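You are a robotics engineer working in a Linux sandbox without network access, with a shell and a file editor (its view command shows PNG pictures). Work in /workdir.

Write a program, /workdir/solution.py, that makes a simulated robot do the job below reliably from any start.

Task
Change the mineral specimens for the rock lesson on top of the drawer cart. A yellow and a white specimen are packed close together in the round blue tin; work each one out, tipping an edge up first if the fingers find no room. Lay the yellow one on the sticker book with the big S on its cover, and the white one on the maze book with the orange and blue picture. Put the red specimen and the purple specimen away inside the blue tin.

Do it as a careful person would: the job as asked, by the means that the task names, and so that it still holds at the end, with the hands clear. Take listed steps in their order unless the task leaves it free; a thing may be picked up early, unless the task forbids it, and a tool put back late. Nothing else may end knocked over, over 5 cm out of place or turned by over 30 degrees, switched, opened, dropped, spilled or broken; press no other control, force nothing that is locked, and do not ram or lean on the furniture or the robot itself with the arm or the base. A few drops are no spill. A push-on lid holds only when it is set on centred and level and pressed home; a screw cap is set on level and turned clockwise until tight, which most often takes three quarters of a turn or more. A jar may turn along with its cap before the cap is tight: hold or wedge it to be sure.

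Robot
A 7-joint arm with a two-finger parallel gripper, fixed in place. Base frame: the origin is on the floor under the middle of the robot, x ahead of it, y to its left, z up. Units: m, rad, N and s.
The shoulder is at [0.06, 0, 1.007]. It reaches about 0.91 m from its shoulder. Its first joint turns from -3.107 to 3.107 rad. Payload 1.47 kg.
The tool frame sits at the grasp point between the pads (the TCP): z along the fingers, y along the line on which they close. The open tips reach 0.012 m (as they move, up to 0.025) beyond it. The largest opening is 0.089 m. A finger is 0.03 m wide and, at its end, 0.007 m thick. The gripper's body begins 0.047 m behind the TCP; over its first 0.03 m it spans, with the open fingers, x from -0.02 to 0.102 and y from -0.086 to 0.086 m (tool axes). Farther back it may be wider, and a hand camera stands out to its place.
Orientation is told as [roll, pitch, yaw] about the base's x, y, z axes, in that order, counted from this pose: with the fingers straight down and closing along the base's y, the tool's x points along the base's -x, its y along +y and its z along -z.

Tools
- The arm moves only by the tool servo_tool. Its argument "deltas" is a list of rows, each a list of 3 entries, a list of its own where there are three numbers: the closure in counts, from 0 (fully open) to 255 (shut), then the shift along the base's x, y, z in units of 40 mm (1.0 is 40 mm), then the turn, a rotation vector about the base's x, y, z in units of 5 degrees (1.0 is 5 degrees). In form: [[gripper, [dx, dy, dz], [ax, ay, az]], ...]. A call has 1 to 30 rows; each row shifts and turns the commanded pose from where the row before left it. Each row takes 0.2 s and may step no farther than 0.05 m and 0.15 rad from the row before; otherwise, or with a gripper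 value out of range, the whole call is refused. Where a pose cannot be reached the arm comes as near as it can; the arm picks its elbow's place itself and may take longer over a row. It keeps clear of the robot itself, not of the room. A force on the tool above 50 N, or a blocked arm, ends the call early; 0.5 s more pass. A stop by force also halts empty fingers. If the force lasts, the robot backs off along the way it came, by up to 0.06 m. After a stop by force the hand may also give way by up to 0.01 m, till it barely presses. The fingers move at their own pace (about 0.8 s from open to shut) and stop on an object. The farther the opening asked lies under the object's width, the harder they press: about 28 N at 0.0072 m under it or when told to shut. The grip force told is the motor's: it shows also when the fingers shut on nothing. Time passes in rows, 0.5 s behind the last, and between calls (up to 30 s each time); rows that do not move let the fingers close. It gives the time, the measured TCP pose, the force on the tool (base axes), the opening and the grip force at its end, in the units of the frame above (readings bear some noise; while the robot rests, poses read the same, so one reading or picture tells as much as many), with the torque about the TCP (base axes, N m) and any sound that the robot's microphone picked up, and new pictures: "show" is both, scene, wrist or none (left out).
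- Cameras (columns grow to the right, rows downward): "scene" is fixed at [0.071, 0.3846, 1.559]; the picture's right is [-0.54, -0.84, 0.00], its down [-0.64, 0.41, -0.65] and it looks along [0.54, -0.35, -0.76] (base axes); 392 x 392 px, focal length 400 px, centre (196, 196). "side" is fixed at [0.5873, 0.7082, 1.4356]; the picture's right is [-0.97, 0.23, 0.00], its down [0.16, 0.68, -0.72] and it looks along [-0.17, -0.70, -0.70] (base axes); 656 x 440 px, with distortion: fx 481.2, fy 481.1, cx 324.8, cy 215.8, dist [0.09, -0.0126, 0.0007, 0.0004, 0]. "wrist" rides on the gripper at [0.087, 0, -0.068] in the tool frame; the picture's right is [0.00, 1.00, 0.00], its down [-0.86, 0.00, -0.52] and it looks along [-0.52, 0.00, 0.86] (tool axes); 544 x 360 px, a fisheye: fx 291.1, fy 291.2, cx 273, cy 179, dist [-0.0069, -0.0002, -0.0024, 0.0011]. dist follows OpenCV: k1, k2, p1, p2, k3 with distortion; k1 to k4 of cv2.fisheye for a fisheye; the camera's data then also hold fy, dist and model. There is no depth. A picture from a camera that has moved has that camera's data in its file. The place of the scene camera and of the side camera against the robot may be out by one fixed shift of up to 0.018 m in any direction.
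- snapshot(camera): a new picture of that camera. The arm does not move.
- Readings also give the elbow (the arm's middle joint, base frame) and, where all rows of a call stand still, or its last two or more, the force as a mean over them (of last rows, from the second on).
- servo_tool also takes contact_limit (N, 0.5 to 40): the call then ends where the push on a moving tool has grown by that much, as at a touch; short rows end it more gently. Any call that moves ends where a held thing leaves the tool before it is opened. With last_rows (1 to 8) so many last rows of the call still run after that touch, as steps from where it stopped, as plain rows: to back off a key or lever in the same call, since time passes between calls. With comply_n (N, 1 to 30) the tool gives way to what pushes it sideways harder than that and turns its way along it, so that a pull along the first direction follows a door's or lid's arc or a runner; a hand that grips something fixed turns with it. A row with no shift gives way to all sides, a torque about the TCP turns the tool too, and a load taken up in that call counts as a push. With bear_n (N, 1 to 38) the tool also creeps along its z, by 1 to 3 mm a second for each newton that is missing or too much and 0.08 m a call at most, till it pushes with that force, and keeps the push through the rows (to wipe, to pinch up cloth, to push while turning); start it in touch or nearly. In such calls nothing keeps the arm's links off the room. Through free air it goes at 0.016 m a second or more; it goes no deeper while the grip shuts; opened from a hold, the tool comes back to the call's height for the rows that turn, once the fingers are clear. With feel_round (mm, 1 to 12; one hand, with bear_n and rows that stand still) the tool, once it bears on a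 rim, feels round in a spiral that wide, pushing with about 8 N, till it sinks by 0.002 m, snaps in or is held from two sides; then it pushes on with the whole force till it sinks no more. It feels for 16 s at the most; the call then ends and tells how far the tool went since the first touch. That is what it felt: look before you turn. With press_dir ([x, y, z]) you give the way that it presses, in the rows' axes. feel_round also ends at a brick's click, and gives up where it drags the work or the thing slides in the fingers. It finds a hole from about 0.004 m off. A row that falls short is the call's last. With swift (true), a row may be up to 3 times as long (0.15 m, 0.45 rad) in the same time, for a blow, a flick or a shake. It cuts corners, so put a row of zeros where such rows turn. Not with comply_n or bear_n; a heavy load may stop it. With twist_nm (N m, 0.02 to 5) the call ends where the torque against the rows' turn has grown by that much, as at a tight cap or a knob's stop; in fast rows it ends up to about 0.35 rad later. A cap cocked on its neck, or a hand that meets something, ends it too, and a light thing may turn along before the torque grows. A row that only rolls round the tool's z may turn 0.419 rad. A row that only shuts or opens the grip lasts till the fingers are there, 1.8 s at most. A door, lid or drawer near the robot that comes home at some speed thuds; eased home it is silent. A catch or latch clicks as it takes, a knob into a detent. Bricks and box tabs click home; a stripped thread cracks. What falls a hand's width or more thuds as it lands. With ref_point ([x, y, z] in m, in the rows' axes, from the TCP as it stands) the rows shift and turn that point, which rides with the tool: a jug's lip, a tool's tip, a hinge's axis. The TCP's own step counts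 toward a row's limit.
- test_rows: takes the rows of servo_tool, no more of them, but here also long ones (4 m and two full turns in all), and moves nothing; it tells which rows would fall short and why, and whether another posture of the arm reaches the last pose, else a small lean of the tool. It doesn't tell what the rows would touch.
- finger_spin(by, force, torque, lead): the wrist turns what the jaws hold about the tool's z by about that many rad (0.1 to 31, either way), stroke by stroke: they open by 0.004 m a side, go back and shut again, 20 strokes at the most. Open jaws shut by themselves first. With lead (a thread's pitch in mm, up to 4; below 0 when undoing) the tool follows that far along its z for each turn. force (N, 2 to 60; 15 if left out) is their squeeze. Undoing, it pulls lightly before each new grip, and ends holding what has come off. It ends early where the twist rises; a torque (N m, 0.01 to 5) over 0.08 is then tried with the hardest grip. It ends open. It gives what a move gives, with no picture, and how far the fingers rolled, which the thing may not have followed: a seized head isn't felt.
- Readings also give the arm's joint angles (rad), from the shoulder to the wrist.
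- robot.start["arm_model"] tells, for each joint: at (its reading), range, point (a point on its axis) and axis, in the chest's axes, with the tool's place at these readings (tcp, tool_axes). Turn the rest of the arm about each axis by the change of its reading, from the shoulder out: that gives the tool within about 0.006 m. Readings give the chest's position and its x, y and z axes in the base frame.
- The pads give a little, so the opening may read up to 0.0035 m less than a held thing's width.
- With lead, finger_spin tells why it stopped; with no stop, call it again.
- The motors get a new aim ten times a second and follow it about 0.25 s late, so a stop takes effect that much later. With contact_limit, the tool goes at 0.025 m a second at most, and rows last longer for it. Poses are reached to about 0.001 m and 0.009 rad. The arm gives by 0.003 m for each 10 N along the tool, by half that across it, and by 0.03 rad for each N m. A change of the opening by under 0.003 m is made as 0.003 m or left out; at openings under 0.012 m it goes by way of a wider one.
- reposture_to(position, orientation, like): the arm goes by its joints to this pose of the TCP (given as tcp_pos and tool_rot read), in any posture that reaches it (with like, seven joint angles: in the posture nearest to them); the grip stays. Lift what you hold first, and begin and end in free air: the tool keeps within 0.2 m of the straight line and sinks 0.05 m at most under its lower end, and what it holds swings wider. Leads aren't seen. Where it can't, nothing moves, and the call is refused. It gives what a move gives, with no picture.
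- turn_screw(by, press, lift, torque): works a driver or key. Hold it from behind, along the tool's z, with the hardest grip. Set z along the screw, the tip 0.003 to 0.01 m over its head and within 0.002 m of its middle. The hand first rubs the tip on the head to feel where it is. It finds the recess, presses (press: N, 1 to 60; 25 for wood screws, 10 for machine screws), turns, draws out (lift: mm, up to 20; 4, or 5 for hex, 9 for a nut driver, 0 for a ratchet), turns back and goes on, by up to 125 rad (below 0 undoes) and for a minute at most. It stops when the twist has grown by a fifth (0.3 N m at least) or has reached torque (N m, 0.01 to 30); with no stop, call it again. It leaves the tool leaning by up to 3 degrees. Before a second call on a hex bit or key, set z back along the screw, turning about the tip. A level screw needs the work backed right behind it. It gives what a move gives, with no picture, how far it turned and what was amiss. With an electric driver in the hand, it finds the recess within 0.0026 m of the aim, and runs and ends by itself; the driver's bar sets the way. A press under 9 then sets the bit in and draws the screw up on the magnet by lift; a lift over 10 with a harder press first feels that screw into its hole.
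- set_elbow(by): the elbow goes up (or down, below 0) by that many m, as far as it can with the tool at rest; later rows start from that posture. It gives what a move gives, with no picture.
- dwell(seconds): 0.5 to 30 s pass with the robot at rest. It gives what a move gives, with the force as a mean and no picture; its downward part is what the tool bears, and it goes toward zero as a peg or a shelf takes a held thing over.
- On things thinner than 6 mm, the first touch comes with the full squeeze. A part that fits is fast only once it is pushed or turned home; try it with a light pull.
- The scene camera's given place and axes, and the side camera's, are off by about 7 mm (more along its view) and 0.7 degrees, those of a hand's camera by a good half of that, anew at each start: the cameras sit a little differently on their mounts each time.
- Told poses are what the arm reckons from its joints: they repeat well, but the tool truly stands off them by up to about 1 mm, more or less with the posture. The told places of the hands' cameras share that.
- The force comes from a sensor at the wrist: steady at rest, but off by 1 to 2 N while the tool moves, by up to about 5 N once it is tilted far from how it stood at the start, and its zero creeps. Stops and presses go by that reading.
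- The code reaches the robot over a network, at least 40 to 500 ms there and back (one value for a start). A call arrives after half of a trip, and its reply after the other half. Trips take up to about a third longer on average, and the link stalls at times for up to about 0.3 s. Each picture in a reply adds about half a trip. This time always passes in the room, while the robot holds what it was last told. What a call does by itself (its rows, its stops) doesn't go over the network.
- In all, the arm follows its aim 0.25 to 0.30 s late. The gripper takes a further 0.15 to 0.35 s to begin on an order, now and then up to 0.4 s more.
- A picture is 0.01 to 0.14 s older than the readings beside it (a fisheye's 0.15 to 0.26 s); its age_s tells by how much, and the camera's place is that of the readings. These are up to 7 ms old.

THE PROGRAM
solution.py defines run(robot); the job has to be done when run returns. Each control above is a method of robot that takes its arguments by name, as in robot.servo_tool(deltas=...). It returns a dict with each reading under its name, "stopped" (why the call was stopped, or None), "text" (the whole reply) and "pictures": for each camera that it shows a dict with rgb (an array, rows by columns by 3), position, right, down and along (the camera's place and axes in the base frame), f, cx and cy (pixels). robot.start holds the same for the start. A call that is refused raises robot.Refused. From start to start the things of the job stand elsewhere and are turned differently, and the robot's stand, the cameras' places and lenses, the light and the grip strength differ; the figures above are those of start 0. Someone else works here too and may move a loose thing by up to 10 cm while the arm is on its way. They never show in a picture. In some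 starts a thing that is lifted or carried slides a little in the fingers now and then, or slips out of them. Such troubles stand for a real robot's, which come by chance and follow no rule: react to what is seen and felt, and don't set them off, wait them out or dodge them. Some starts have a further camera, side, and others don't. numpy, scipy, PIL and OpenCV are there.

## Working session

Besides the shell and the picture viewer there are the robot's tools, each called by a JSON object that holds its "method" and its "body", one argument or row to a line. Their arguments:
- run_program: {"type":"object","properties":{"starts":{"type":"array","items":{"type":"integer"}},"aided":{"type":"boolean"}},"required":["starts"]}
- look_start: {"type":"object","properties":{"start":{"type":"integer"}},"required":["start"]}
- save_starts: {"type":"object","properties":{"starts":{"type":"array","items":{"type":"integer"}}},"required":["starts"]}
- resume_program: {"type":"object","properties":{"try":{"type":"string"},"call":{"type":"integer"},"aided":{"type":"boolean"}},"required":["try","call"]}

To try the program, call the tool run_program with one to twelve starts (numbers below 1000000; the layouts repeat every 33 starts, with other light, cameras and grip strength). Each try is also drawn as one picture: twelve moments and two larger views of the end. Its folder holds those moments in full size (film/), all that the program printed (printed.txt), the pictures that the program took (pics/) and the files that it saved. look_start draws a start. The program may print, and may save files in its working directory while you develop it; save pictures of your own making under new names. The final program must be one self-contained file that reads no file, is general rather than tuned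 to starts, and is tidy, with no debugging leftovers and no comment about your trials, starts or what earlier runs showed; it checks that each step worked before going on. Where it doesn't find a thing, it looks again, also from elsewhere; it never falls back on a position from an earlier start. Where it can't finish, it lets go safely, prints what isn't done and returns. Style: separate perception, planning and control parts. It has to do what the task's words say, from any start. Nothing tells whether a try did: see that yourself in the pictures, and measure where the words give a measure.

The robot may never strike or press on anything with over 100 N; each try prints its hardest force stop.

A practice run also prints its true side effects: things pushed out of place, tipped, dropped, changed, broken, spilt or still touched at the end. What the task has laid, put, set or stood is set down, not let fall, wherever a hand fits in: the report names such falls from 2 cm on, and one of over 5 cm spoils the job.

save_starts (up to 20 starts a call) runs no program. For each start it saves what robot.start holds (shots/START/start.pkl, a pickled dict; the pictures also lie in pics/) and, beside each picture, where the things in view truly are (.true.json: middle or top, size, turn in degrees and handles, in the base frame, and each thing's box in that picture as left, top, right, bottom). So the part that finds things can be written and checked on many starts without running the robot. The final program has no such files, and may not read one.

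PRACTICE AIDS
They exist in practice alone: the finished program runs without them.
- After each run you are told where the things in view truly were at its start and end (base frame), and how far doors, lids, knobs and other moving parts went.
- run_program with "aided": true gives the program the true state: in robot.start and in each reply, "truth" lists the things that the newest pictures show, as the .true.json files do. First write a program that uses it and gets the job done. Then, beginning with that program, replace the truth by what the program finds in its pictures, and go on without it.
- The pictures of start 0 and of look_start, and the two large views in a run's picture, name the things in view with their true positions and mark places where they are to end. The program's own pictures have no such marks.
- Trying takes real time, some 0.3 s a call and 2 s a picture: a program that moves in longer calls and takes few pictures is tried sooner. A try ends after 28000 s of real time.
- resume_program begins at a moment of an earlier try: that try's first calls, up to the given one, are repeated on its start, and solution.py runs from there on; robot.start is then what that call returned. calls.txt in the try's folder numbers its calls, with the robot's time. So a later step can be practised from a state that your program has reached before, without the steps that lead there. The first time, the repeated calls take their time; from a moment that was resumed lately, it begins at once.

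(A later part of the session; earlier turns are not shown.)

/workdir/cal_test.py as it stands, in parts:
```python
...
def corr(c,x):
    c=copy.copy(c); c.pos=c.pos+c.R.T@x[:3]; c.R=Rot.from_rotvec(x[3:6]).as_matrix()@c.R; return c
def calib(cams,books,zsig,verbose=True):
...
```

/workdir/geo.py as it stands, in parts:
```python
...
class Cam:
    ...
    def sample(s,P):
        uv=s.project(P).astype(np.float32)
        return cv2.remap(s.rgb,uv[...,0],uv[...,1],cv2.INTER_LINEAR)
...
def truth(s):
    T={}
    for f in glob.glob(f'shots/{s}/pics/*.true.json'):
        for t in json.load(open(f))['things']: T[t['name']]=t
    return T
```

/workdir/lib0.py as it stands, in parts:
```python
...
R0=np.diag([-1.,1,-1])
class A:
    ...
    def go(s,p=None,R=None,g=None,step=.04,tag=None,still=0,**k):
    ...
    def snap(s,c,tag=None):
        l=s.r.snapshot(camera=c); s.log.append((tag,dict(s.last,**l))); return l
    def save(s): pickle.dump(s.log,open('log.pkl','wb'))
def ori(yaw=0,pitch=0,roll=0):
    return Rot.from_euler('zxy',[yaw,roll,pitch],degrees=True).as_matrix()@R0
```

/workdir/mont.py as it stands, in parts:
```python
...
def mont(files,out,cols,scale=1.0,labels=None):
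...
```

```bash
cd /workdir; cut -c1-150 runs/005_start4/o.txt | grep -v "^---.*xx" | sed 's/stopped in row.*/STOP/' | awk 'NR<=16 || NR>31'; grep -v -e want -e joint -e chest -e elbow -e tcp_pos -e tool_rot runs/005_start4/dbg.txt | head -8
```

```text
start tcp [0.573  0.2223 0.8896] F [-0.1, -0.2, -0.1] rel [-0.003  0.032] r 0.032 153.0 154 tin [0.599, 0.224] 
--- 0.014 False 4 tcp [0.596  0.2588 0.8646] F [-0.2, -0.2, 0.2] rel [-0.003  0.032] r 0.032 153.0 154 tin [0.599, 0.224] 
touch tcp [0.5957 0.2588 0.8476] F [0.2, -0.1, -0.1] rel [-0.003  0.033] r 0.033 153.0 154 tin [0.599, 0.224] STOP
drag tcp [0.5989 0.2403 0.8382] F [-0.2, 1.5, 3.1] rel [-0.003  0.027] r 0.027 153.0 154 tin [0.6, 0.221] 
up tcp [0.5991 0.2386 0.8681] F [-0.2, -0.2, -0.2] rel [-0.003  0.027] r 0.027 154.0 154 tin [0.6, 0.221] 
back tcp [0.5969 0.2571 0.8681] F [-0.1, -0.1, 0.1] rel [-0.003  0.033] r 0.033 154.0 154 tin [0.599, 0.224] 
--- 0.02 True 4 tcp [0.5953 0.2613 0.8639] F [-0.1, -0.3, 0.1] rel [-0.003  0.033] r 0.033 154.0 154 tin [0.599, 0.224] 
touch tcp [0.5959 0.2613 0.837 ] F [-0.3, -0.4, 0.0] rel [-0.002  0.033] r 0.033 154.0 154 tin [0.599, 0.224] STOP
drag tcp [0.5984 0.2432 0.8362] F [-0.3, 1.8, 4.5] rel [0.    0.028] r 0.028 146.0 155 tin [0.6, 0.216] 
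up tcp [0.5984 0.2406 0.8676] F [0.1, -0.1, 0.1] rel [0.001 0.028] r 0.028 148.0 154 tin [0.6, 0.216] 
back tcp [0.5962 0.253  0.8675] F [-0.1, 0.0, 0.1] rel [-0.001  0.031] r 0.031 147.0 154 tin [0.601, 0.218] 
--- 0.004 False 4 tcp [0.6001 0.2566 0.8654] F [-0.1, -0.2, 0.0] rel [-0.001  0.031] r 0.031 147.0 154 tin [0.601, 0.218] 
touch tcp [0.5995 0.2573 0.838 ] F [-0.3, -0.3, 0.7] rel [-0.001  0.031] r 0.031 147.0 154 tin [0.601, 0.218] STOP
drag tcp [0.6009 0.2381 0.837 ] F [0.3, 1.8, 2.9] rel [0.   0.02] r 0.020 147.0 154 tin [0.601, 0.216] 
up tcp [0.6009 0.2373 0.8685] F [0.1, 0.0, 0.0] rel [0.   0.02] r 0.020 148.0 154 tin [0.601, 0.216] 
back tcp [0.6006 0.2518 0.8679] F [0.0, 0.2, 0.6] rel [0.001 0.033] r 0.033 148.0 154 tin [0.601, 0.218] 
in tcp [0.6019 0.1805 0.8502] F [0.2, -0.2, 0.4] rel [0.005 0.032] r 0.032 144.0 154 tin [0.602, 0.211] 
pushed tcp [0.6026 0.1602 0.8505] F [0.1, 0.7, 0.4] rel [0.004 0.032] r 0.032 146.0 154 tin [0.603, 0.201] 
in tcp [0.6036 0.1714 0.8495] F [-0.2, 0.1, 0.2] rel [0.004 0.032] r 0.032 146.0 154 tin [0.603, 0.201] 
pushed tcp [0.602  0.1505 0.8497] F [0.3, 0.1, 0.6] rel [0.004 0.033] r 0.033 147.0 154 tin [0.602, 0.19] 
time_s: 40.5
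ft_force: [-0.2, 1.5, 3.1]
ft_torque: [0.06, 0.0, 0.01]
gripper_width: 0.0145
finger_force: 0.7
time_s: 62.3
ft_force: [-0.3, 1.8, 4.5]
ft_torque: [0.02, 0.02, 0.01]
```

```bash
cd /workdir; cat lib0.py > solution.py; cat >> solution.py <<'E'
G=lambda w: int(round(255*(1-w/.0888)))
def lean(yaw,l): return Rot.from_euler('yz',[-l,yaw],degrees=True).as_matrix()@R0
def run(robot):
    a=A(robot); T={}; O=open('o.txt','a')
    def upd(): T.update({t['name'].split()[0]:t for t in a.last['truth']})
    spot=np.array([.615,.27])
    def tcp(c,R,floor,l,gap=.001):
        return np.array([c[0],c[1],floor+gap+.015*np.sin(np.radians(l))])-R[:,2]*.0243+R[:,2]*[1,1,0]*.005
    a.go([.5,.15,1.0],ori(),show='both')
    for n in ['pyrite','quartz','jasper','amethyst']:
        upd(); home=np.array(T[n]['centre']); hy=(T[n]['yaw']+90)%180-90; fl=T[n]['foot_top_z'][0]
        l0=8 if n=='quartz' else 0
        R=lean(hy,l0); p=tcp(home,R,fl,l0)
        a.go(p+[0,0,.06],R,G(.052),show='wrist'); a.go(p,R,step=.01); a.go(g=255); a.go(p+[0,0,.05],R)
        q=tcp(spot,R,.79,l0); a.go(q+[0,0,.055],R); a.go(q,R,step=.01); a.go(g=G(.06)); a.go(q+[0,0,.05],R,show='wrist')
        for l in (0,18):
          for d in (30,60,90,120,150,0):
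            upd(); t0=T[n]; c=np.array(t0['centre']); yaw=(t0['yaw']+d+140)%180-140
            R=lean(yaw,l if abs(yaw)<95 else -l); p=tcp(c,R,.79,l)
            a.go(p+[0,0,.04],R,G(.066)); a.go(p,R,step=.01); a.go(g=255); s=a.last; upd(); t1=T[n]
            a.go(p+[0,0,.012],R,still=3); u=a.last; upd(); t2=T[n]
            print(n[:3],'lean',l,'d',d,'t0',t0['tilt'],'| w',s['gripper_width'],'Fz',s['ft_force'][2],'dyaw',(t1['yaw']-t0['yaw']+180)%360-180,'t',t1['tilt'],'| w',u['gripper_width'],'t',t2['tilt'],np.round((t2['centre']-c)*1000).astype(int),file=O,flush=True)
            if u['gripper_width']>.01:
                q=tcp(spot,R,.79,l); a.go(q+[0,0,.012],R); a.go(q,R,step=.002,contact_limit=3)
            a.go(g=G(.066)); a.go(a.p+[0,0,.04],R)
        upd(); c=np.array(T[n]['centre']); yaw=(T[n]['yaw']+140)%180-140; R=lean(yaw,0); p=tcp(c,R,.79,0)
        a.go(p+[0,0,.04],R); a.go(p,R,step=.01); a.go(g=255); a.go(p+[0,0,.04],R)
        q=tcp({'pyrite':[.44,.21],'quartz':[.44,.27],'jasper':[.45,.03],'amethyst':[.5,.03]}[n],R,.796,0); a.go(q+[0,0,.04],R); a.go(q,R,step=.01); a.go(g=G(.06)); a.go(q+[0,0,.08],R)
E
```

```text
(no output)
```

{"method": "resume_program", "body": {
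  "try": "runs/004_start0",
  "call": 9,
  "aided": true
}}

```text
start 0: the program ran to its end; ended at 764 s after 449 calls; force stops 0; side effects: none; picture: runs/006_start0/film.png
truly, at the start (base frame, m): pyrite specimen middle [0.622, 0.111, 0.805], turned 180.0 degrees; sticker book middle [0.473, 0.234, 0.793], turned -100.0 degrees; quartz specimen middle [0.674, 0.112, 0.808], turned -180.0 degrees; puzzle book middle [0.482, 0.028, 0.792], turned -80.0 degrees; jasper specimen middle [0.57, 0.367, 0.801], turned 32.0 degrees; notions tin middle [0.65, 0.11, 0.81], turned 180.0 degrees; amethyst specimen middle [0.586, -0.036, 0.803], turned -177.0 degrees; pocket paint case middle [0.503, -0.275, 0.814], turned -90.0 degrees; copier copy key middle [0.493, -0.468, 0.901], slid to -0.0 (shut 0.0, open 0.003); pencil box middle [0.648, -0.29, 0.829], turned -90.0 degrees; copier power key middle [0.588, -0.468, 0.901], slid to -0.0 (shut 0.0, open 0.003)
truly, at the end (base frame, m): pyrite specimen middle [0.441, 0.208, 0.807], turned 148.0 degrees; sticker book middle [0.473, 0.234, 0.793], turned -100.0 degrees; quartz specimen middle [0.441, 0.271, 0.81], turned -125.0 degrees; puzzle book middle [0.482, 0.028, 0.792], turned -80.0 degrees; jasper specimen middle [0.449, 0.029, 0.806], turned 54.0 degrees; notions tin middle [0.649, 0.114, 0.81], turned -180.0 degrees; amethyst specimen middle [0.5, 0.03, 0.808], turned -178.0 degrees; cart crayon drawer middle [0.558, 0.165, 0.704], slid to 0.0 (shut 0.0, open 0.23); pocket paint case middle [0.503, -0.275, 0.814], turned -90.0 degrees; cart pencil drawer middle [0.558, 0.165, 0.619], slid to 0.0 (shut 0.0, open 0.23); pencil box middle [0.648, -0.29, 0.829], turned -90.0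 degrees; cart marker drawer middle [0.558, 0.165, 0.535], slid to 0.0 (shut 0.0, open 0.23); coloured pencil middle [0.559, 0.323, 0.61], turned 0.0 degrees
truly, parts that move: copier copy key slides from 0 (shut) to 3 (open) mm: -0 at the start, -0 to -0 on the way, -0 at the end; copier power key slides from 0 (shut) to 3 (open) mm: -0 at the start, -0 to -0 on the way, -0 at the end; cart crayon drawer slides from 0 (shut) to 230 (open) mm: 0 at the start, 0 to 0 on the way, 0 at the end; cart pencil drawer slides from 0 (shut) to 230 (open) mm: 0 at the start, 0 to 0 on the way, 0 at the end; cart marker drawer slides from 0 (shut) to 230 (open) mm: 0 at the start, 0 to 0 on the way, 0 at the end; cart letter drawer slides from 0 (shut) to 230 (open) mm: 0 at the start, 0 to 0 on the way, 0 at the end
```

```bash
cd /workdir; cat runs/006_start0/o.txt
```

```text
pyr lean 0 d 30 t0 0 | w 0.0324 Fz 2.4 dyaw 33.0 t 3 | w 0.0324 t 3 [ 6  3 11]
pyr lean 0 d 60 t0 0 | w 0.0519 Fz 0.3 dyaw -1.0 t 0 | w 0.0519 t 1 [-4 -2 13]
pyr lean 0 d 90 t0 0 | w 0.0408 Fz 0.5 dyaw -21.0 t 5 | w 0.0408 t 5 [ 9 -6 13]
pyr lean 0 d 120 t0 0 | w 0.0408 Fz 0.3 dyaw -3.0 t 0 | w 0.0408 t 0 [ 2  1 12]
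pyr lean 0 d 150 t0 0 | w 0.0321 Fz 6.3 dyaw -4.0 t 11 | w 0.0303 t 18 [-4 -2  4]
pyr lean 0 d 0 t0 0 | w 0.0315 Fz 0.1 dyaw 8.0 t 1 | w 0.0315 t 1 [ 1 -1 11]
pyr lean 18 d 30 t0 0 | w 0.0312 Fz 1.0 dyaw 37.0 t 1 | w 0.0312 t 2 [ 7  5 12]
pyr lean 18 d 60 t0 0 | w 0.0432 Fz 7.9 dyaw 1.0 t 9 | w 0.0405 t 15 [-7 -2  2]
pyr lean 18 d 90 t0 0 | w 0.0261 Fz 12.2 dyaw -17.0 t 30 | w 0.024 t 32 [-3 -8  7]
pyr lean 18 d 120 t0 0 | w 0.0411 Fz 0.5 dyaw -2.0 t 0 | w 0.0411 t 0 [ 2  0 12]
pyr lean 18 d 150 t0 0 | w 0.0303 Fz 5.1 dyaw -9.0 t 11 | w 0.0201 t 41 [-1 -6  6]
pyr lean 18 d 0 t0 0 | w 0.0312 Fz 0.7 dyaw 8.0 t 0 | w 0.0312 t 1 [ 1 -2 12]
qua lean 0 d 30 t0 0 | w 0.0357 Fz 0.1 dyaw 16.0 t 1 | w 0.0357 t 1 [-2  0 13]
qua lean 0 d 60 t0 0 | w 0.0531 Fz 0.4 dyaw 1.0 t 0 | w 0.0531 t 1 [-3  0 11]
qua lean 0 d 90 t0 0 | w 0.0537 Fz 0.4 dyaw -2.0 t 1 | w 0.0537 t 1 [ 1  0 12]
qua lean 0 d 120 t0 0 | w 0.0483 Fz 2.6 dyaw -2.0 t 4 | w 0.0483 t 5 [ 3  1 12]
qua lean 0 d 150 t0 0 | w 0.0408 Fz 0.5 dyaw -1.0 t 0 | w 0.0408 t 0 [ 0  0 12]
qua lean 0 d 0 t0 0 | w 0.0348 Fz 0.7 dyaw 0.0 t 0 | w 0.0348 t 1 [ 1  0 12]
qua lean 18 d 30 t0 0 | w 0.0357 Fz 2.4 dyaw 16.0 t 3 | w 0.0357 t 3 [-2 -1 10]
qua lean 18 d 60 t0 0 | w 0.0408 Fz 9.7 dyaw 17.0 t 12 | w 0.0393 t 15 [-8 -9  2]
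qua lean 18 d 90 t0 0 | w 0.0531 Fz 0.3 dyaw 1.0 t 0 | w 0.0531 t 0 [ 1  0 11]
qua lean 18 d 120 t0 0 | w 0.0483 Fz 0.2 dyaw -3.0 t 3 | w 0.0483 t 2 [ 1  2 13]
qua lean 18 d 150 t0 0 | w 0.0408 Fz 0.4 dyaw -1.0 t 0 | w 0.0408 t 1 [ 0  2 12]
qua lean 18 d 0 t0 0 | w 0.0348 Fz 0.5 dyaw 0.0 t 0 | w 0.0348 t 0 [ 0  0 11]
jas lean 0 d 30 t0 0 | w 0.0387 Fz 5.7 dyaw 2.0 t 6 | w 0.0375 t 7 [-4 -1  2]
jas lean 0 d 60 t0 0 | w 0.0441 Fz 0.2 dyaw 5.0 t 0 | w 0.0441 t 1 [-2 -1 10]
jas lean 0 d 90 t0 0 | w 0.0507 Fz 0.5 dyaw 0.0 t 0 | w 0.0507 t 0 [ 0  1 10]
jas lean 0 d 120 t0 0 | w 0.0471 Fz 0.2 dyaw 0.0 t 0 | w 0.0471 t 1 [ 0  0 10]
jas lean 0 d 150 t0 0 | w 0.0432 Fz 0.2 dyaw 0.0 t 0 | w 0.0432 t 0 [ 0  1 11]
jas lean 0 d 0 t0 0 | w 0.0405 Fz 0.0 dyaw 0.0 t 0 | w 0.0405 t 0 [ 0  0 12]
jas lean 18 d 30 t0 0 | w 0.0369 Fz 0.3 dyaw 0.0 t 0 | w 0.0369 t 0 [ 1  1 11]
jas lean 18 d 60 t0 0 | w 0.0405 Fz 2.3 dyaw 11.0 t 0 | w 0.0396 t 1 [-2 -5  9]
jas lean 18 d 90 t0 0 | w 0.0504 Fz -0.2 dyaw -1.0 t 1 | w 0.0504 t 1 [ 0  0 11]
jas lean 18 d 120 t0 0 | w 0.0471 Fz 0.1 dyaw -1.0 t 1 | w 0.0471 t 1 [ 0  0 11]
jas lean 18 d 150 t0 0 | w 0.0432 Fz 0.0 dyaw 0.0 t 0 | w 0.0432 t 0 [ 0  2 12]
jas lean 18 d 0 t0 0 | w 0.0393 Fz 2.7 dyaw 2.0 t 2 | w 0.0393 t 3 [ 1  1 11]
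ame lean 0 d 30 t0 0 | w 0.0423 Fz 0.1 dyaw 0.0 t 2 | w 0.0423 t 2 [-1  2 13]
ame lean 0 d 60 t0 0 | w 0.0375 Fz 0.3 dyaw -4.0 t 0 | w 0.0375 t 0 [-1  0 12]
ame lean 0 d 90 t0 0 | w 0.0375 Fz 2.6 dyaw 26.0 t 10 | w 0.0375 t 10 [-1  3 11]
ame lean 0 d 120 t0 0 | w 0.0333 Fz 12.7 dyaw -16.0 t 25 | w 0.0324 t 26 [ 0 -2  9]
ame lean 0 d 150 t0 0 | w 0.0381 Fz 0.0 dyaw -9.0 t 8 | w 0.0381 t 8 [ 1 -2 13]
ame lean 0 d 0 t0 0 | w 0.0393 Fz -0.1 dyaw 0.0 t 0 | w 0.0393 t 0 [ 0  0 12]
ame lean 18 d 30 t0 0 | w 0.042 Fz 0.1 dyaw 1.0 t 1 | w 0.042 t 1 [-2  1 13]
ame lean 18 d 60 t0 0 | w 0.0375 Fz 0.4 dyaw -2.0 t 1 | w 0.0375 t 1 [-1  1 13]
ame lean 18 d 90 t0 0 | w 0.0429 Fz 4.9 dyaw 5.0 t 6 | w 0.0423 t 7 [-2 -5  6]
ame lean 18 d 120 t0 0 | w 0.0291 Fz 16.3 dyaw -5.0 t 40 | w 0.0291 t 40 [ 1 -3  9]
ame lean 18 d 150 t0 0 | w 0.0309 Fz 6.9 dyaw -12.0 t 31 | w 0.0255 t 50 [-2 -6  6]
ame lean 18 d 0 t0 0 | w 0.0393 Fz 0.0 dyaw 0.0 t 0 | w 0.0393 t 0 [-1  0 13]
```

```bash
cd /workdir; cat lib0.py > solution.py; cat >> solution.py <<'E'
G=lambda w: int(round(255*(1-w/.0888)))
def run(robot):
    a=A(robot); T={}; O=open('o.txt','a')
    def pt(tag,n='pyrite'):
        T.update({t['name'].split()[0]:t for t in a.last['truth']}); l=a.last
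        print(tag,l['time_s'],'z',l['tcp_pos'][2],'w',l['gripper_width'],l['finger_force'],l['ft_force'],np.round((T[n]['centre']-a.p)*1000),T[n]['yaw'],T[n]['tilt'],(l['stopped'] or '')[:40],[k for k in l if 'sound' in k or 'heard' in k],file=O,flush=True)
    a.go(g=G(.05),show='wrist'); pt('s')
    for w in (.038,.0345,.031,.0275): a.go(g=G(w)); pt(w)
    for i in range(5): a.go(a.p+[0,0,.011]); pt('lift')
    for i in range(4): a.go(a.p+[-.02,0,0]); pt('carry')
E
```

```text
(no output)
```

{"method": "resume_program", "body": {
  "try": "runs/004_start4",
  "call": 9,
  "aided": true
}}

```text
start 4: the program ran to its end; ended at 43 s after 14 calls; force stops 0; side effects: none; picture: runs/007_start4/film.png
truly, at the start (base frame, m): pyrite specimen middle [0.573, 0.223, 0.805], turned 180.0 degrees; sticker book middle [0.425, 0.337, 0.793], turned -112.0 degrees; quartz specimen middle [0.624, 0.224, 0.808], turned 180.0 degrees; puzzle book middle [0.428, 0.09, 0.792], turned -54.0 degrees; jasper specimen middle [0.56, 0.357, 0.801], turned 140.0 degrees; notions tin middle [0.6, 0.223, 0.81], turned 180.0 degrees; amethyst specimen middle [0.606, 0.04, 0.803], turned -175.0 degrees; cart crayon drawer middle [0.508, 0.165, 0.704], slid to 0.0 (shut 0.0, open 0.23); pocket paint case middle [0.453, -0.275, 0.814], turned -90.0 degrees; pencil box middle [0.598, -0.29, 0.829], turned -90.0 degrees
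truly, at the end (base frame, m): pyrite specimen middle [0.582, 0.223, 0.8], turned 75.0 degrees; sticker book middle [0.425, 0.337, 0.793], turned -112.0 degrees; quartz specimen middle [0.626, 0.225, 0.808], turned -179.0 degrees; puzzle book middle [0.428, 0.09, 0.792], turned -54.0 degrees; jasper specimen middle [0.56, 0.357, 0.801], turned 140.0 degrees; notions tin middle [0.6, 0.223, 0.81], turned -180.0 degrees; amethyst specimen middle [0.606, 0.04, 0.803], turned -175.0 degrees; cart crayon drawer middle [0.508, 0.165, 0.704], slid to 0.0 (shut 0.0, open 0.23); cart pencil drawer middle [0.508, 0.165, 0.619], slid to 0.0 (shut 0.0, open 0.23); coloured pencil middle [0.497, 0.297, 0.61], turned 2.0 degrees; coloured pencil middle [0.509, 0.322, 0.61], turned 0.0 degrees; cart marker drawer middle [0.508, 0.165, 0.535], slid to 0.0 (shut 0.0, open 0.23); cart letter drawer middle [0.508, 0.165, 0.45], slid to 0.0 (shut 0.0, open 0.23)
truly, parts that move: cart crayon drawer slides from 0 (shut) to 230 (open) mm: 0 at the start, 0 to 0 on the way, 0 at the end; cart pencil drawer slides from 0 (shut) to 230 (open) mm: 0 at the start, 0 to 0 on the way, 0 at the end; cart marker drawer slides from 0 (shut) to 230 (open) mm: 0 at the start, 0 to 0 on the way, 0 at the end; cart letter drawer slides from 0 (shut) to 230 (open) mm: 0 at the start, 0 to 0 on the way, 0 at the end
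```

```bash
cd /workdir; cat runs/007_start4/o.txt
```

```text
s 27.3 z 0.8207 w 0.05 0.1 [-0.1, 0.0, 0.2] [  0.   1. -16.] 180.0 0  []
0.038 28.9 z 0.8207 w 0.038 0.0 [-0.1, 0.0, 0.0] [  0.   1. -16.] 180.0 0  []
0.0345 30.5 z 0.8208 w 0.0348 0.7 [-0.3, 0.1, 0.0] [  0.  -1. -16.] -179.0 0  []
0.031 32.0 z 0.8208 w 0.0315 1.3 [-0.1, -0.2, 0.3] [  0.  -1. -16.] -173.0 0  []
0.0275 33.4 z 0.8209 w 0.0315 16.3 [-0.2, -0.3, 0.0] [  0.  -1. -16.] -173.0 0  []
lift 34.4 z 0.8316 w 0.0315 16.5 [0.1, -0.2, -0.9] [  1.  -1. -16.] -173.0 0  []
lift 35.4 z 0.8423 w 0.0315 16.1 [0.0, -0.1, -0.9] [  0.  -2. -15.] -173.0 0  []
lift 36.5 z 0.8537 w 0.0315 15.9 [0.4, -0.4, -1.3] [  1.  -1. -16.] -173.0 0  []
lift 37.8 z 0.8649 w 0.0272 0.4 [-0.1, -0.1, 0.0] [ 10.   1. -63.] 74.0 158 stopped in row 1: the held thing left th []
lift 38.8 z 0.8761 w 0.0272 0.0 [-0.3, -0.3, -0.1] [  9.   1. -76.] 75.0 154  []
carry 39.9 z 0.8756 w 0.0272 0.0 [0.0, -0.1, 0.1] [ 29.   2. -76.] 75.0 154  []
carry 40.9 z 0.8756 w 0.0272 0.2 [-0.3, 0.0, -0.1] [ 49.   1. -76.] 75.0 154  []
carry 42.0 z 0.8758 w 0.0272 0.1 [0.0, -0.7, -0.2] [ 69.   2. -76.] 75.0 154  []
carry 43.0 z 0.876 w 0.0272 0.2 [-0.2, -0.2, 0.2] [ 89.   2. -76.] 75.0 154  []
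```

```bash
cd /workdir; cat lib0.py > solution.py; cat >> solution.py <<'E'
BACK={0:(.738,.165),5:(.688,.165),7:(.738,.165)}
G=lambda w: int(round(255*(1-w/.0888)))
def lean(yaw,l): return Rot.from_euler('yz',[-l,yaw],degrees=True).as_matrix()@R0
def run(robot):
    a=A(robot); s=int(os.getcwd().split('start')[-1].split('_')[0]); xb,yc=BACK[s%33]
    T={}
    def upd(): T.update({t['name'].split()[0]:t for t in a.last['truth']})
    upd()
    def top(c,h,yaw,off,tag):
        R=lean(yaw,-17+np.degrees(np.arctan2(off,h))); cam=np.array([c[0],c[1],.8+h])-off*np.array([np.cos(np.radians(yaw)),np.sin(np.radians(yaw)),0])
        p=cam-R@[.087,0,-.068]; p[0]=min(p[0],xb-.085); a.go(p,R,0,still=2); a.snap('wrist',tag)
    hub=np.array([xb-.245,yc,1.18])
    a.go(hub,ori())
    if a.last['joint angles'][6]>0:
        for y in (120,240,360): a.go(hub,ori(y))
    a.go(hub,ori(),still=2); a.snap('wrist','over')
    top(T['puzzle']['centre'],.25,-10,.05,'cal0'); top(T['puzzle']['centre'],.18,-90,0,'cal1'); top(T['sticker']['centre'],.18,-90,0,'cal2'); top(T['sticker']['centre'],.25,-170,.05,'cal3')
    for n in ['notions','jasper','amethyst']:
        for o in (.025,-.025): top(T[n]['centre'],.18,-90,o,n)
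    def on(b,u,v):
        b=T[b];t=np.radians(b['yaw']); return np.array([b['centre'][0]+u*np.cos(t)-v*np.sin(t),b['centre'][1]+u*np.sin(t)+v*np.cos(t),.796+.0253])
    for n,q in [('pyrite',on('puzzle',0,.04)),('quartz',on('sticker',.01,-.035)),('jasper',on('puzzle',0,-.035)),('amethyst',on('sticker',-.02,.045))]:
        upd(); c=np.array(T[n]['centre']); yaw=(T[n]['yaw']+140)%180-140; l=14 if c[0]>xb-.08 else 0
        R=lean(yaw,l); p=np.array([c[0],c[1],T[n]['foot_top_z'][0]+.001+.015*np.sin(np.radians(l))])-R[:,2]*.0243
        a.go(p+[0,0,.06],R,G(.052)); a.go(p,R,step=.01,contact_limit=5); a.go(g=255); a.go(p+[0,0,.052],R)
        a.go(q+[0,0,.05],R); a.go(q,R,step=.004,contact_limit=3); a.go(g=G(.055)); a.go(q+[0,0,.06],R)
    for n in ['pyrite','quartz','jasper','amethyst']:
        upd()
        for o in (.025,-.025): top(T[n]['centre'],.18,-90,o,n+'_on')
    a.go(hub,ori(),still=2); a.snap('wrist','over2')
    if s==33:
        R=lean(0,35); a.go([xb-.03,.3,.92],R,255); a.go([xb+.03,.3,.92],R,step=.001,contact_limit=1.5)
        print('wall',(a.p+a.R@[-.015,0,.0245])[0],a.last['stopped'],a.last['ft_force']); a.go([xb-.1,.3,.92],R)
        R=lean(0,15); a.go([xb-.05,.3,.83],R,255); a.go([xb+.02,.3,.83],R,step=.001,contact_limit=1.5)
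        print('box',a.p,a.last['stopped']); a.go([xb-.1,.3,.83],R)
        a.go([xb-.2,.3,.95],R)
    a.save()
E
```

```text
(no output)
```

{"method": "run_program", "body": {
  "starts": [33,38,40,66],
  "aided": true
}}

```text
start 33: the program ran to its end; ended at 136 s after 83 calls; force stops 0; side effects: none; picture: runs/008_start33/film.png
truly, at the start (base frame, m): pyrite specimen middle [0.622, 0.11, 0.805], turned 180.0 degrees; sticker book middle [0.473, 0.234, 0.793], turned -100.0 degrees; quartz specimen middle [0.674, 0.111, 0.808], turned 180.0 degrees; puzzle book middle [0.482, 0.028, 0.792], turned -80.0 degrees; jasper specimen middle [0.57, 0.367, 0.801], turned 32.0 degrees; notions tin middle [0.65, 0.11, 0.81], turned 180.0 degrees; amethyst specimen middle [0.586, -0.036, 0.803], turned -177.0 degrees
truly, at the end (base frame, m): pyrite specimen middle [0.522, 0.034, 0.806], turned -172.0 degrees; sticker book middle [0.473, 0.234, 0.793], turned -100.0 degrees; quartz specimen middle [0.444, 0.23, 0.81], turned 179.0 degrees; puzzle book middle [0.482, 0.028, 0.792], turned -80.0 degrees; jasper specimen middle [0.613, 0.313, 0.801], turned 30.0 degrees; notions tin middle [0.65, 0.11, 0.81], turned 180.0 degrees; amethyst specimen middle [0.52, 0.246, 0.809], turned -176.0 degrees; cart crayon drawer middle [0.558, 0.165, 0.704], slid to 0.0 (shut 0.0, open 0.23); cart pencil drawer middle [0.558, 0.165, 0.619], slid to 0.0 (shut 0.0, open 0.23); cart marker drawer middle [0.558, 0.165, 0.535], slid to 0.0 (shut 0.0, open 0.23); coloured pencil middle [0.546, 0.007, 0.61], turned -1.0 degrees
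truly, parts that move: cart crayon drawer slides from 0 (shut) to 230 (open) mm: 0 at the start, 0 to 0 on the way, 0 at the end; cart pencil drawer slides from 0 (shut) to 230 (open) mm: 0 at the start, 0 to 0 on the way, 0 at the end; cart marker drawer slides from 0 (shut) to 230 (open) mm: 0 at the start, 0 to 0 on the way, 0 at the end; copier power key slides from 0 (shut) to 3 (open) mm: -0 at the start, -0 to -0 on the way, -0 at the end; cart letter drawer slides from 0 (shut) to 230 (open) mm: 0 at the start, 0 to 0 on the way, 0 at the end
wall 0.7620756028087277 stopped in row 2: the force on the tool changed by as much as was asked; the commanded pose now lies on the row's line, as far along as the tool got [-1.8, 0.0, 0.3]
box [0.7301 0.3006 0.8302] stopped in row 2: the force on the tool changed by as much as was asked; the commanded pose now lies on the row's line, as far along as the tool got

start 38: the program ran to its end; ended at 138 s after 75 calls; force stops 0; side effects: none; picture: runs/008_start38/film.png
truly, at the start (base frame, m): pyrite specimen middle [0.572, 0.117, 0.805], turned 180.0 degrees; sticker book middle [0.422, 0.243, 0.793], turned 88.0 degrees; quartz specimen middle [0.624, 0.118, 0.808], turned 180.0 degrees; puzzle book middle [0.421, 0.077, 0.792], turned 90.0 degrees; jasper specimen middle [0.454, 0.347, 0.801], turned -133.0 degrees; notions tin middle [0.6, 0.117, 0.81], turned 180.0 degrees; amethyst specimen middle [0.635, 0.007, 0.803], turned 29.0 degrees; cart crayon drawer middle [0.508, 0.165, 0.704], slid to 0.0 (shut 0.0, open 0.23)
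truly, at the end (base frame, m): pyrite specimen middle [0.383, 0.077, 0.806], turned -170.0 degrees; sticker book middle [0.422, 0.243, 0.793], turned 88.0 degrees; quartz specimen middle [0.465, 0.252, 0.81], turned -180.0 degrees; puzzle book middle [0.421, 0.077, 0.792], turned 90.0 degrees; jasper specimen middle [0.457, 0.077, 0.806], turned -132.0 degrees; notions tin middle [0.606, 0.105, 0.81], turned 179.0 degrees; amethyst specimen middle [0.626, -0.001, 0.803], turned 56.0 degrees
truly, parts that move: cart crayon drawer slides from 0 (shut) to 230 (open) mm: 0 at the start, 0 to 0 on the way, 0 at the end; cart pencil drawer slides from 0 (shut) to 230 (open) mm: 0 at the start, 0 to 0 on the way, 0 at the end; cart marker drawer slides from 0 (shut) to 230 (open) mm: 0 at the start, 0 to 0 on the way, 0 at the end; cart letter drawer slides from 0 (shut) to 230 (open) mm: 0 at the start, 0 to 0 on the way, 0 at the end; copier power key slides from 0 (shut) to 3 (open) mm: -0 at the start, -0 to -0 on the way, -0 at the end; copier copy key slides from 0 (shut) to 3 (open) mm: -0 at the start, -0 to -0 on the way, -0 at the end

start 40: the program ran to its end; ended at 120 s after 73 calls; force stops 0; side effects: none; picture: runs/008_start40/film.png
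truly, at the start (base frame, m): pyrite specimen middle [0.622, 0.124, 0.805], turned 180.0 degrees; sticker book middle [0.504, 0.307, 0.793], turned -172.0 degrees; quartz specimen middle [0.674, 0.125, 0.808], turned 180.0 degrees; puzzle book middle [0.471, 0.009, 0.792], turned -115.0 degrees; jasper specimen middle [0.694, 0.283, 0.801], turned -161.0 degrees; notions tin middle [0.65, 0.124, 0.81], turned 180.0 degrees; amethyst specimen middle [0.539, 0.173, 0.803], turned 125.0 degrees
truly, at the end (base frame, m): pyrite specimen middle [0.509, -0.01, 0.806], turned -172.0 degrees; sticker book middle [0.505, 0.307, 0.793], turned -172.0 degrees; quartz specimen middle [0.495, 0.341, 0.81], turned 180.0 degrees; puzzle book middle [0.471, 0.009, 0.792], turned -115.0 degrees; jasper specimen middle [0.446, 0.027, 0.806], turned -166.0 degrees; notions tin middle [0.649, 0.124, 0.81], turned -180.0 degrees; amethyst specimen middle [0.531, 0.265, 0.809], turned 125.0 degrees
truly, parts that move: cart crayon drawer slides from 0 (shut) to 230 (open) mm: 0 at the start, 0 to 0 on the way, 0 at the end; cart pencil drawer slides from 0 (shut) to 230 (open) mm: 0 at the start, 0 to 0 on the way, 0 at the end; copier copy key slides from 0 (shut) to 3 (open) mm: -0 at the start, -0 to -0 on the way, -0 at the end; cart marker drawer slides from 0 (shut) to 230 (open) mm: 0 at the start, 0 to 0 on the way, 0 at the end; copier power key slides from 0 (shut) to 3 (open) mm: -0 at the start, -0 to -0 on the way, -0 at the end

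start 66: the program ran to its end; ended at 124 s after 73 calls; force stops 0; side effects: none; picture: runs/008_start66/film.png
truly, at the start (base frame, m): pyrite specimen middle [0.622, 0.11, 0.805], turned 180.0 degrees; sticker book middle [0.473, 0.234, 0.793], turned -100.0 degrees; quartz specimen middle [0.674, 0.111, 0.808], turned 180.0 degrees; puzzle book middle [0.482, 0.028, 0.792], turned -80.0 degrees; jasper specimen middle [0.57, 0.367, 0.801], turned 32.0 degrees; notions tin middle [0.65, 0.11, 0.81], turned 180.0 degrees; amethyst specimen middle [0.586, -0.036, 0.803], turned -177.0 degrees; cart crayon drawer middle [0.558, 0.165, 0.704], slid to 0.0 (shut 0.0, open 0.23)
truly, at the end (base frame, m): pyrite specimen middle [0.521, 0.034, 0.806], turned -171.0 degrees; sticker book middle [0.473, 0.234, 0.793], turned -100.0 degrees; quartz specimen middle [0.443, 0.231, 0.81], turned 179.0 degrees; puzzle book middle [0.482, 0.028, 0.792], turned -80.0 degrees; jasper specimen middle [0.447, 0.023, 0.806], turned 33.0 degrees; notions tin middle [0.649, 0.11, 0.81], turned 180.0 degrees; amethyst specimen middle [0.521, 0.245, 0.809], turned -175.0 degrees
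truly, parts that move: cart crayon drawer slides from 0 (shut) to 230 (open) mm: 0 at the start, 0 to 0 on the way, 0 at the end; cart pencil drawer slides from 0 (shut) to 230 (open) mm: 0 at the start, 0 to 0 on the way, 0 at the end; cart marker drawer slides from 0 (shut) to 230 (open) mm: 0 at the start, 0 to 0 on the way, 0 at the end; copier copy key slides from 0 (shut) to 3 (open) mm: -0 at the start, -0 to -0 on the way, -0 at the end; copier power key slides from 0 (shut) to 3 (open) mm: -0 at the start, -0 to -0 on the way, -0 at the end; cart letter drawer slides from 0 (shut) to 230 (open) mm: 0 at the start, 0 to 0 on the way, 0 at the end
```

```bash
cd /workdir; tail -5 runs/008_start33/dbg.txt | cut -c1-160; python3 -c "
from geo import *; from mont import *
ims=[];lab=[]
for s,tags in [(40,['over2','notions','quartz_on']),(66,['notions','jasper_on','amethyst_on'])]:
    L=pickle.load(open(f'runs/008_start{s}/log.pkl','rb'))
    for t in tags:
        l=[l for tt,l in L if tt==t][-1 if s==40 else 0]; ims.append(l['pictures']['wrist']['rgb'][...,::-1]); lab.append(f'{s} {t}')
mont(ims,'v/o.png',3,.9,lab)
"
```

```text
None want [0.638 0.3   0.92 ] got [0.6378, 0.3012, 0.9192] [0.002, -0.613, -0.005] g 255 0.0 20.3 [-1.5, -0.2, 0.0] None 120.7
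None want [0.688 0.3   0.83 ] got [0.6886, 0.3002, 0.831] [-0.002, -0.262, 0.005] g 255 0.0 21.2 [-0.3, -0.5, 0.3] None 121.9
None want [0.758 0.3   0.83 ] got [0.7301, 0.3006, 0.8302] [-0.002, -0.263, 0.003] g 255 0.0 21.2 [-0.5, -0.3, 0.3] stopped in row 2: the force on the tool chan
None want [0.638 0.3   0.83 ] got [0.6381, 0.2991, 0.8304] [-0.002, -0.262, 0.002] g 255 0.0 20.4 [0.3, 0.0, 0.5] None 134.2
None want [0.538 0.3   0.95 ] got [0.5392, 0.2998, 0.9497] [0.002, -0.262, 0.0] g 255 0.0 21.2 [-0.1, -0.1, 0.5] None 135.5
```

View /workdir/v/o.png

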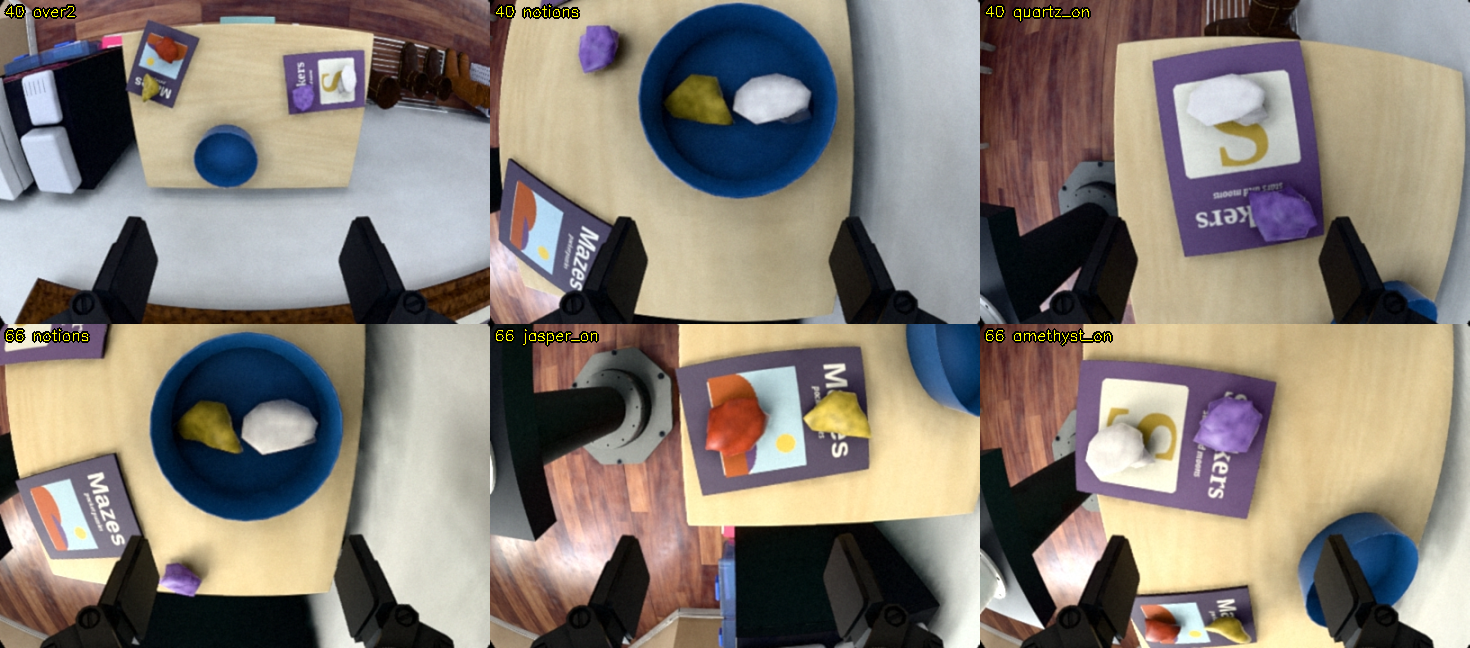

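```bash
cd /workdir; cat > col2.py <<'E'
from cal_test import *
np.set_printoptions(suppress=True,linewidth=200)
ims=[]; S={}
for s in (33,38,40,66):
    L=pickle.load(open(f'runs/008_start{s}/log.pkl','rb')); T=truth(s%33)
    cams=[Cam(l['pictures']['wrist']) for t,l in L if t in('over','cal0','cal1','cal2','cal3')]
    x=calib(cams,[T['sticker book'],T['puzzle book']],1e-5); np.save(f'runs/008_start{s}/cal.npy',x)
    def bk(b,u,v):
        a=np.radians(b['yaw']); return np.stack([b['centre'][0]+u*np.cos(a)-v*np.sin(a),b['centre'][1]+u*np.sin(a)+v*np.cos(a),u*0+.7955],-1)
    if s==33:
        for n,k in (('puzzle book',2),('sticker book',3)):
            u,v=np.meshgrid(np.arange(-.06,.06,.0004),np.arange(.08,-.08,-.0004)); im=corr(cams[k],x).sample(bk(T[n],u,v))[...,::-1].copy()
            im[::25]=im[::25]//2; im[:,::25]=im[:,::25]//2; im[200]=255; im[:,150]=255; ims.append(im)
    for t,l in L:
        if not t: continue
        c=corr(Cam(l['pictures']['wrist']),x); TT={q['name']:q for q in l['truth']}; c.rgb=cv2.GaussianBlur(c.rgb,(0,0),.8)
        X,Y=np.meshgrid(np.arange(.41,.68,.003),np.arange(-.06,.39,.003)); o=c.sample(np.stack([X,Y,X*0+.79],-1))
        h=cv2.cvtColor(o.astype(np.float32)/255,cv2.COLOR_RGB2HSV); m=(h[...,0]>20)&(h[...,0]<65)&(h[...,1]>.15)&(h[...,2]>.35); g=np.array([.77,.685,.54])/np.median(o[m],0)
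        def add(n,P):
            q=(c.sample(P)*g).astype(np.float32); h=cv2.cvtColor(q,cv2.COLOR_RGB2HSV); warm=(q[...,0]-q[...,2])/q.max(-1).clip(.01)
            S.setdefault((n,s),[]).append(np.c_[h.reshape(-1,3),warm.ravel()])
        gg=np.linspace(-.009,.009,9);A,B=np.meshgrid(gg,gg)
        for n in ['pyrite','quartz','jasper','amethyst']:
            if t in(n,n+'_on','over2') or (t in('notions',) and n in('pyrite','quartz')):
                add(n+('_tin' if t=='notions' else ''),np.array(TT[n+' specimen']['centre'])+np.stack([A,B,A*0+.005],-1))
        if t in('over','cal0','cal1'):
            b=T['puzzle book']; add('sky',bk(b,A-.015,B*.5-.002)); add('orange',bk(b,A+.01,B*.5-.045)); add('mcover',bk(b,A*4,B*.3+.064))
        if t in('over','cal2','cal3'):
            b=T['sticker book']; add('panel',bk(b,A*.4+.031,B*2-.025)); add('scover',bk(b,A*4,B*.3+.068))
        if t in('over','cal0','cal3'): add('floor',np.stack([A*2+.33,B*20+.2,A*0+.79],-1))
for k in sorted(S):
    v=np.concatenate(S[k]); v=v[v[:,2]>.02]; print('%-11s'%k[0],k[1],*['%s %s'%(n,np.round(np.percentile(v[:,i],[5,50,95]),2 if i else 0)) for i,n in enumerate('HSVW') if i<3 or k[0][:3] in('qua','pan','sky')])
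mont(ims,'v/o.png',2)
E
python3 col2.py
```

```text
[50 49 25 40 49] rms mm 0.15 [-1.  -0.9 -2.2] [ 0.23 -0.02  0.02] dz 0.0
[50 50 25 50 50] rms mm 0.15 [-2.7 -1.5 -0.9] [ 0.35 -0.49 -0.06] dz -0.0
[50 48 25 25 50] rms mm 0.13 [-1.4 -2.   1.2] [-0.43  0.05  0.13] dz -0.0
[50 50 25 41 50] rms mm 0.14 [-1.2  0.  -4.3] [-0.44 -0.23 -0.16] dz 0.0
amethyst    33 H [264. 267. 273.] S [0.37 0.44 0.51] V [0.55 0.69 0.85]
amethyst    38 H [262. 263. 265.] S [0.49 0.55 0.62] V [0.46 0.56 0.64]
amethyst    40 H [261. 264. 266.] S [0.38 0.44 0.48] V [0.6  0.65 0.71]
amethyst    66 H [263. 266. 267.] S [0.32 0.43 0.48] V [0.58 0.67 0.83]
floor       33 H [  2.  17. 358.] S [0.06 0.41 0.82] V [0.06 0.33 0.62]
floor       38 H [  2. 216. 357.] S [0.13 0.36 0.54] V [0.11 0.45 0.99]
floor       40 H [  2.  16. 356.] S [0.16 0.4  0.75] V [0.03 0.43 0.71]
floor       66 H [  3.  13. 354.] S [0.05 0.4  0.62] V [0.05 0.41 0.79]
jasper      33 H [13. 14. 16.] S [0.81 0.87 0.9 ] V [0.42 0.5  0.61]
jasper      38 H [10. 12. 13.] S [0.77 0.84 0.91] V [0.44 0.58 0.69]
jasper      40 H [10. 11. 13.] S [0.76 0.82 0.86] V [0.42 0.51 0.56]
jasper      66 H [10. 12. 14.] S [0.72 0.8  0.84] V [0.44 0.51 0.61]
mcover      33 H [253. 265. 290.] S [0.2  0.27 0.3 ] V [0.33 0.34 0.37]
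mcover      38 H [254. 258. 264.] S [0.29 0.31 0.34] V [0.32 0.34 0.38]
mcover      40 H [258. 262. 274.] S [0.21 0.28 0.32] V [0.29 0.32 0.34]
mcover      66 H [263. 268. 282.] S [0.16 0.22 0.25] V [0.3  0.37 0.39]
orange      33 H [ 14.  19. 351.] S [0.17 0.69 0.74] V [0.65 0.84 0.98]
orange      38 H [  9.  20. 327.] S [0.17 0.78 0.82] V [0.41 0.62 0.65]
orange      40 H [ 12.  19. 330.] S [0.17 0.74 0.77] V [0.51 0.64 0.67]
orange      66 H [ 6. 19. 20.] S [0.19 0.69 0.71] V [0.63 0.74 0.76]
panel       33 H [44. 51. 81.] S [0.02 0.09 0.11] V [0.8  0.84 0.86] W [0.02 0.09 0.11]
panel       38 H [37. 42. 46.] S [0.06 0.07 0.09] V [0.85 0.9  0.95] W [0.06 0.07 0.09]
panel       40 H [39. 48. 53.] S [0.06 0.07 0.08] V [0.87 0.91 0.95] W [0.06 0.07 0.08]
panel       66 H [41. 45. 74.] S [0.02 0.09 0.1 ] V [0.85 0.85 0.88] W [0.01 0.09 0.1 ]
pyrite      33 H [43. 45. 49.] S [0.5  0.59 0.75] V [0.55 0.79 0.95]
pyrite      38 H [46. 48. 49.] S [0.49 0.61 0.75] V [0.57 0.68 0.79]
pyrite      40 H [45. 47. 48.] S [0.43 0.59 0.72] V [0.55 0.61 0.68]
pyrite      66 H [44. 46. 48.] S [0.35 0.54 0.73] V [0.51 0.72 0.84]
pyrite_tin  33 H [49. 50. 52.] S [0.71 0.8  0.92] V [0.23 0.36 0.44]
pyrite_tin  38 H [48. 50. 51.] S [0.76 0.86 0.95] V [0.28 0.4  0.49]
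pyrite_tin  40 H [49. 50. 51.] S [0.71 0.79 0.9 ] V [0.27 0.41 0.48]
pyrite_tin  66 H [48. 49. 50.] S [0.69 0.8  0.9 ] V [0.25 0.39 0.47]
quartz      33 H [ 15. 229. 339.] S [0.01 0.02 0.08] V [0.76 0.85 0.87] W [-0.07  0.    0.06]
quartz      38 H [  8. 328. 357.] S [0.01 0.02 0.03] V [0.87 0.95 1.02] W [0.   0.01 0.03]
quartz      40 H [  7.  24. 354.] S [0.02 0.03 0.04] V [0.86 0.91 0.95] W [0.01 0.03 0.04]
quartz      66 H [  2.  14. 359.] S [0.02 0.03 0.04] V [0.78 0.83 0.87] W [0.02 0.03 0.04]
quartz_tin  33 H [222. 231. 258.] S [0.04 0.06 0.09] V [0.52 0.57 0.64] W [-0.09 -0.06 -0.03]
quartz_tin  38 H [242. 328. 356.] S [0.01 0.02 0.03] V [0.65 0.76 0.83] W [-0.02  0.01  0.02]
quartz_tin  40 H [  4. 321. 356.] S [0.01 0.01 0.02] V [0.67 0.74 0.8 ] W [-0.01  0.01  0.02]
quartz_tin  66 H [ 26. 333. 357.] S [0.02 0.03 0.04] V [0.54 0.65 0.68] W [-0.03  0.01  0.03]
scover      33 H [277. 288. 295.] S [0.28 0.31 0.35] V [0.42 0.45 0.48]
scover      38 H [268. 271. 274.] S [0.38 0.39 0.41] V [0.44 0.49 0.52]
scover      40 H [269. 272. 274.] S [0.35 0.37 0.42] V [0.39 0.43 0.45]
scover      66 H [275. 277. 280.] S [0.31 0.32 0.33] V [0.41 0.43 0.46]
sky         33 H [177. 194. 197.] S [0.07 0.14 0.16] V [0.89 0.92 0.99] W [-0.16 -0.14 -0.06]
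sky         38 H [202. 205. 207.] S [0.2  0.21 0.22] V [0.86 0.88 0.93] W [-0.22 -0.21 -0.2 ]
sky         40 H [200. 202. 204.] S [0.17 0.18 0.19] V [0.8  0.83 0.85] W [-0.19 -0.18 -0.17]
sky         66 H [198. 201. 203.] S [0.15 0.16 0.16] V [0.81 0.84 0.87] W [-0.16 -0.16 -0.15]
```

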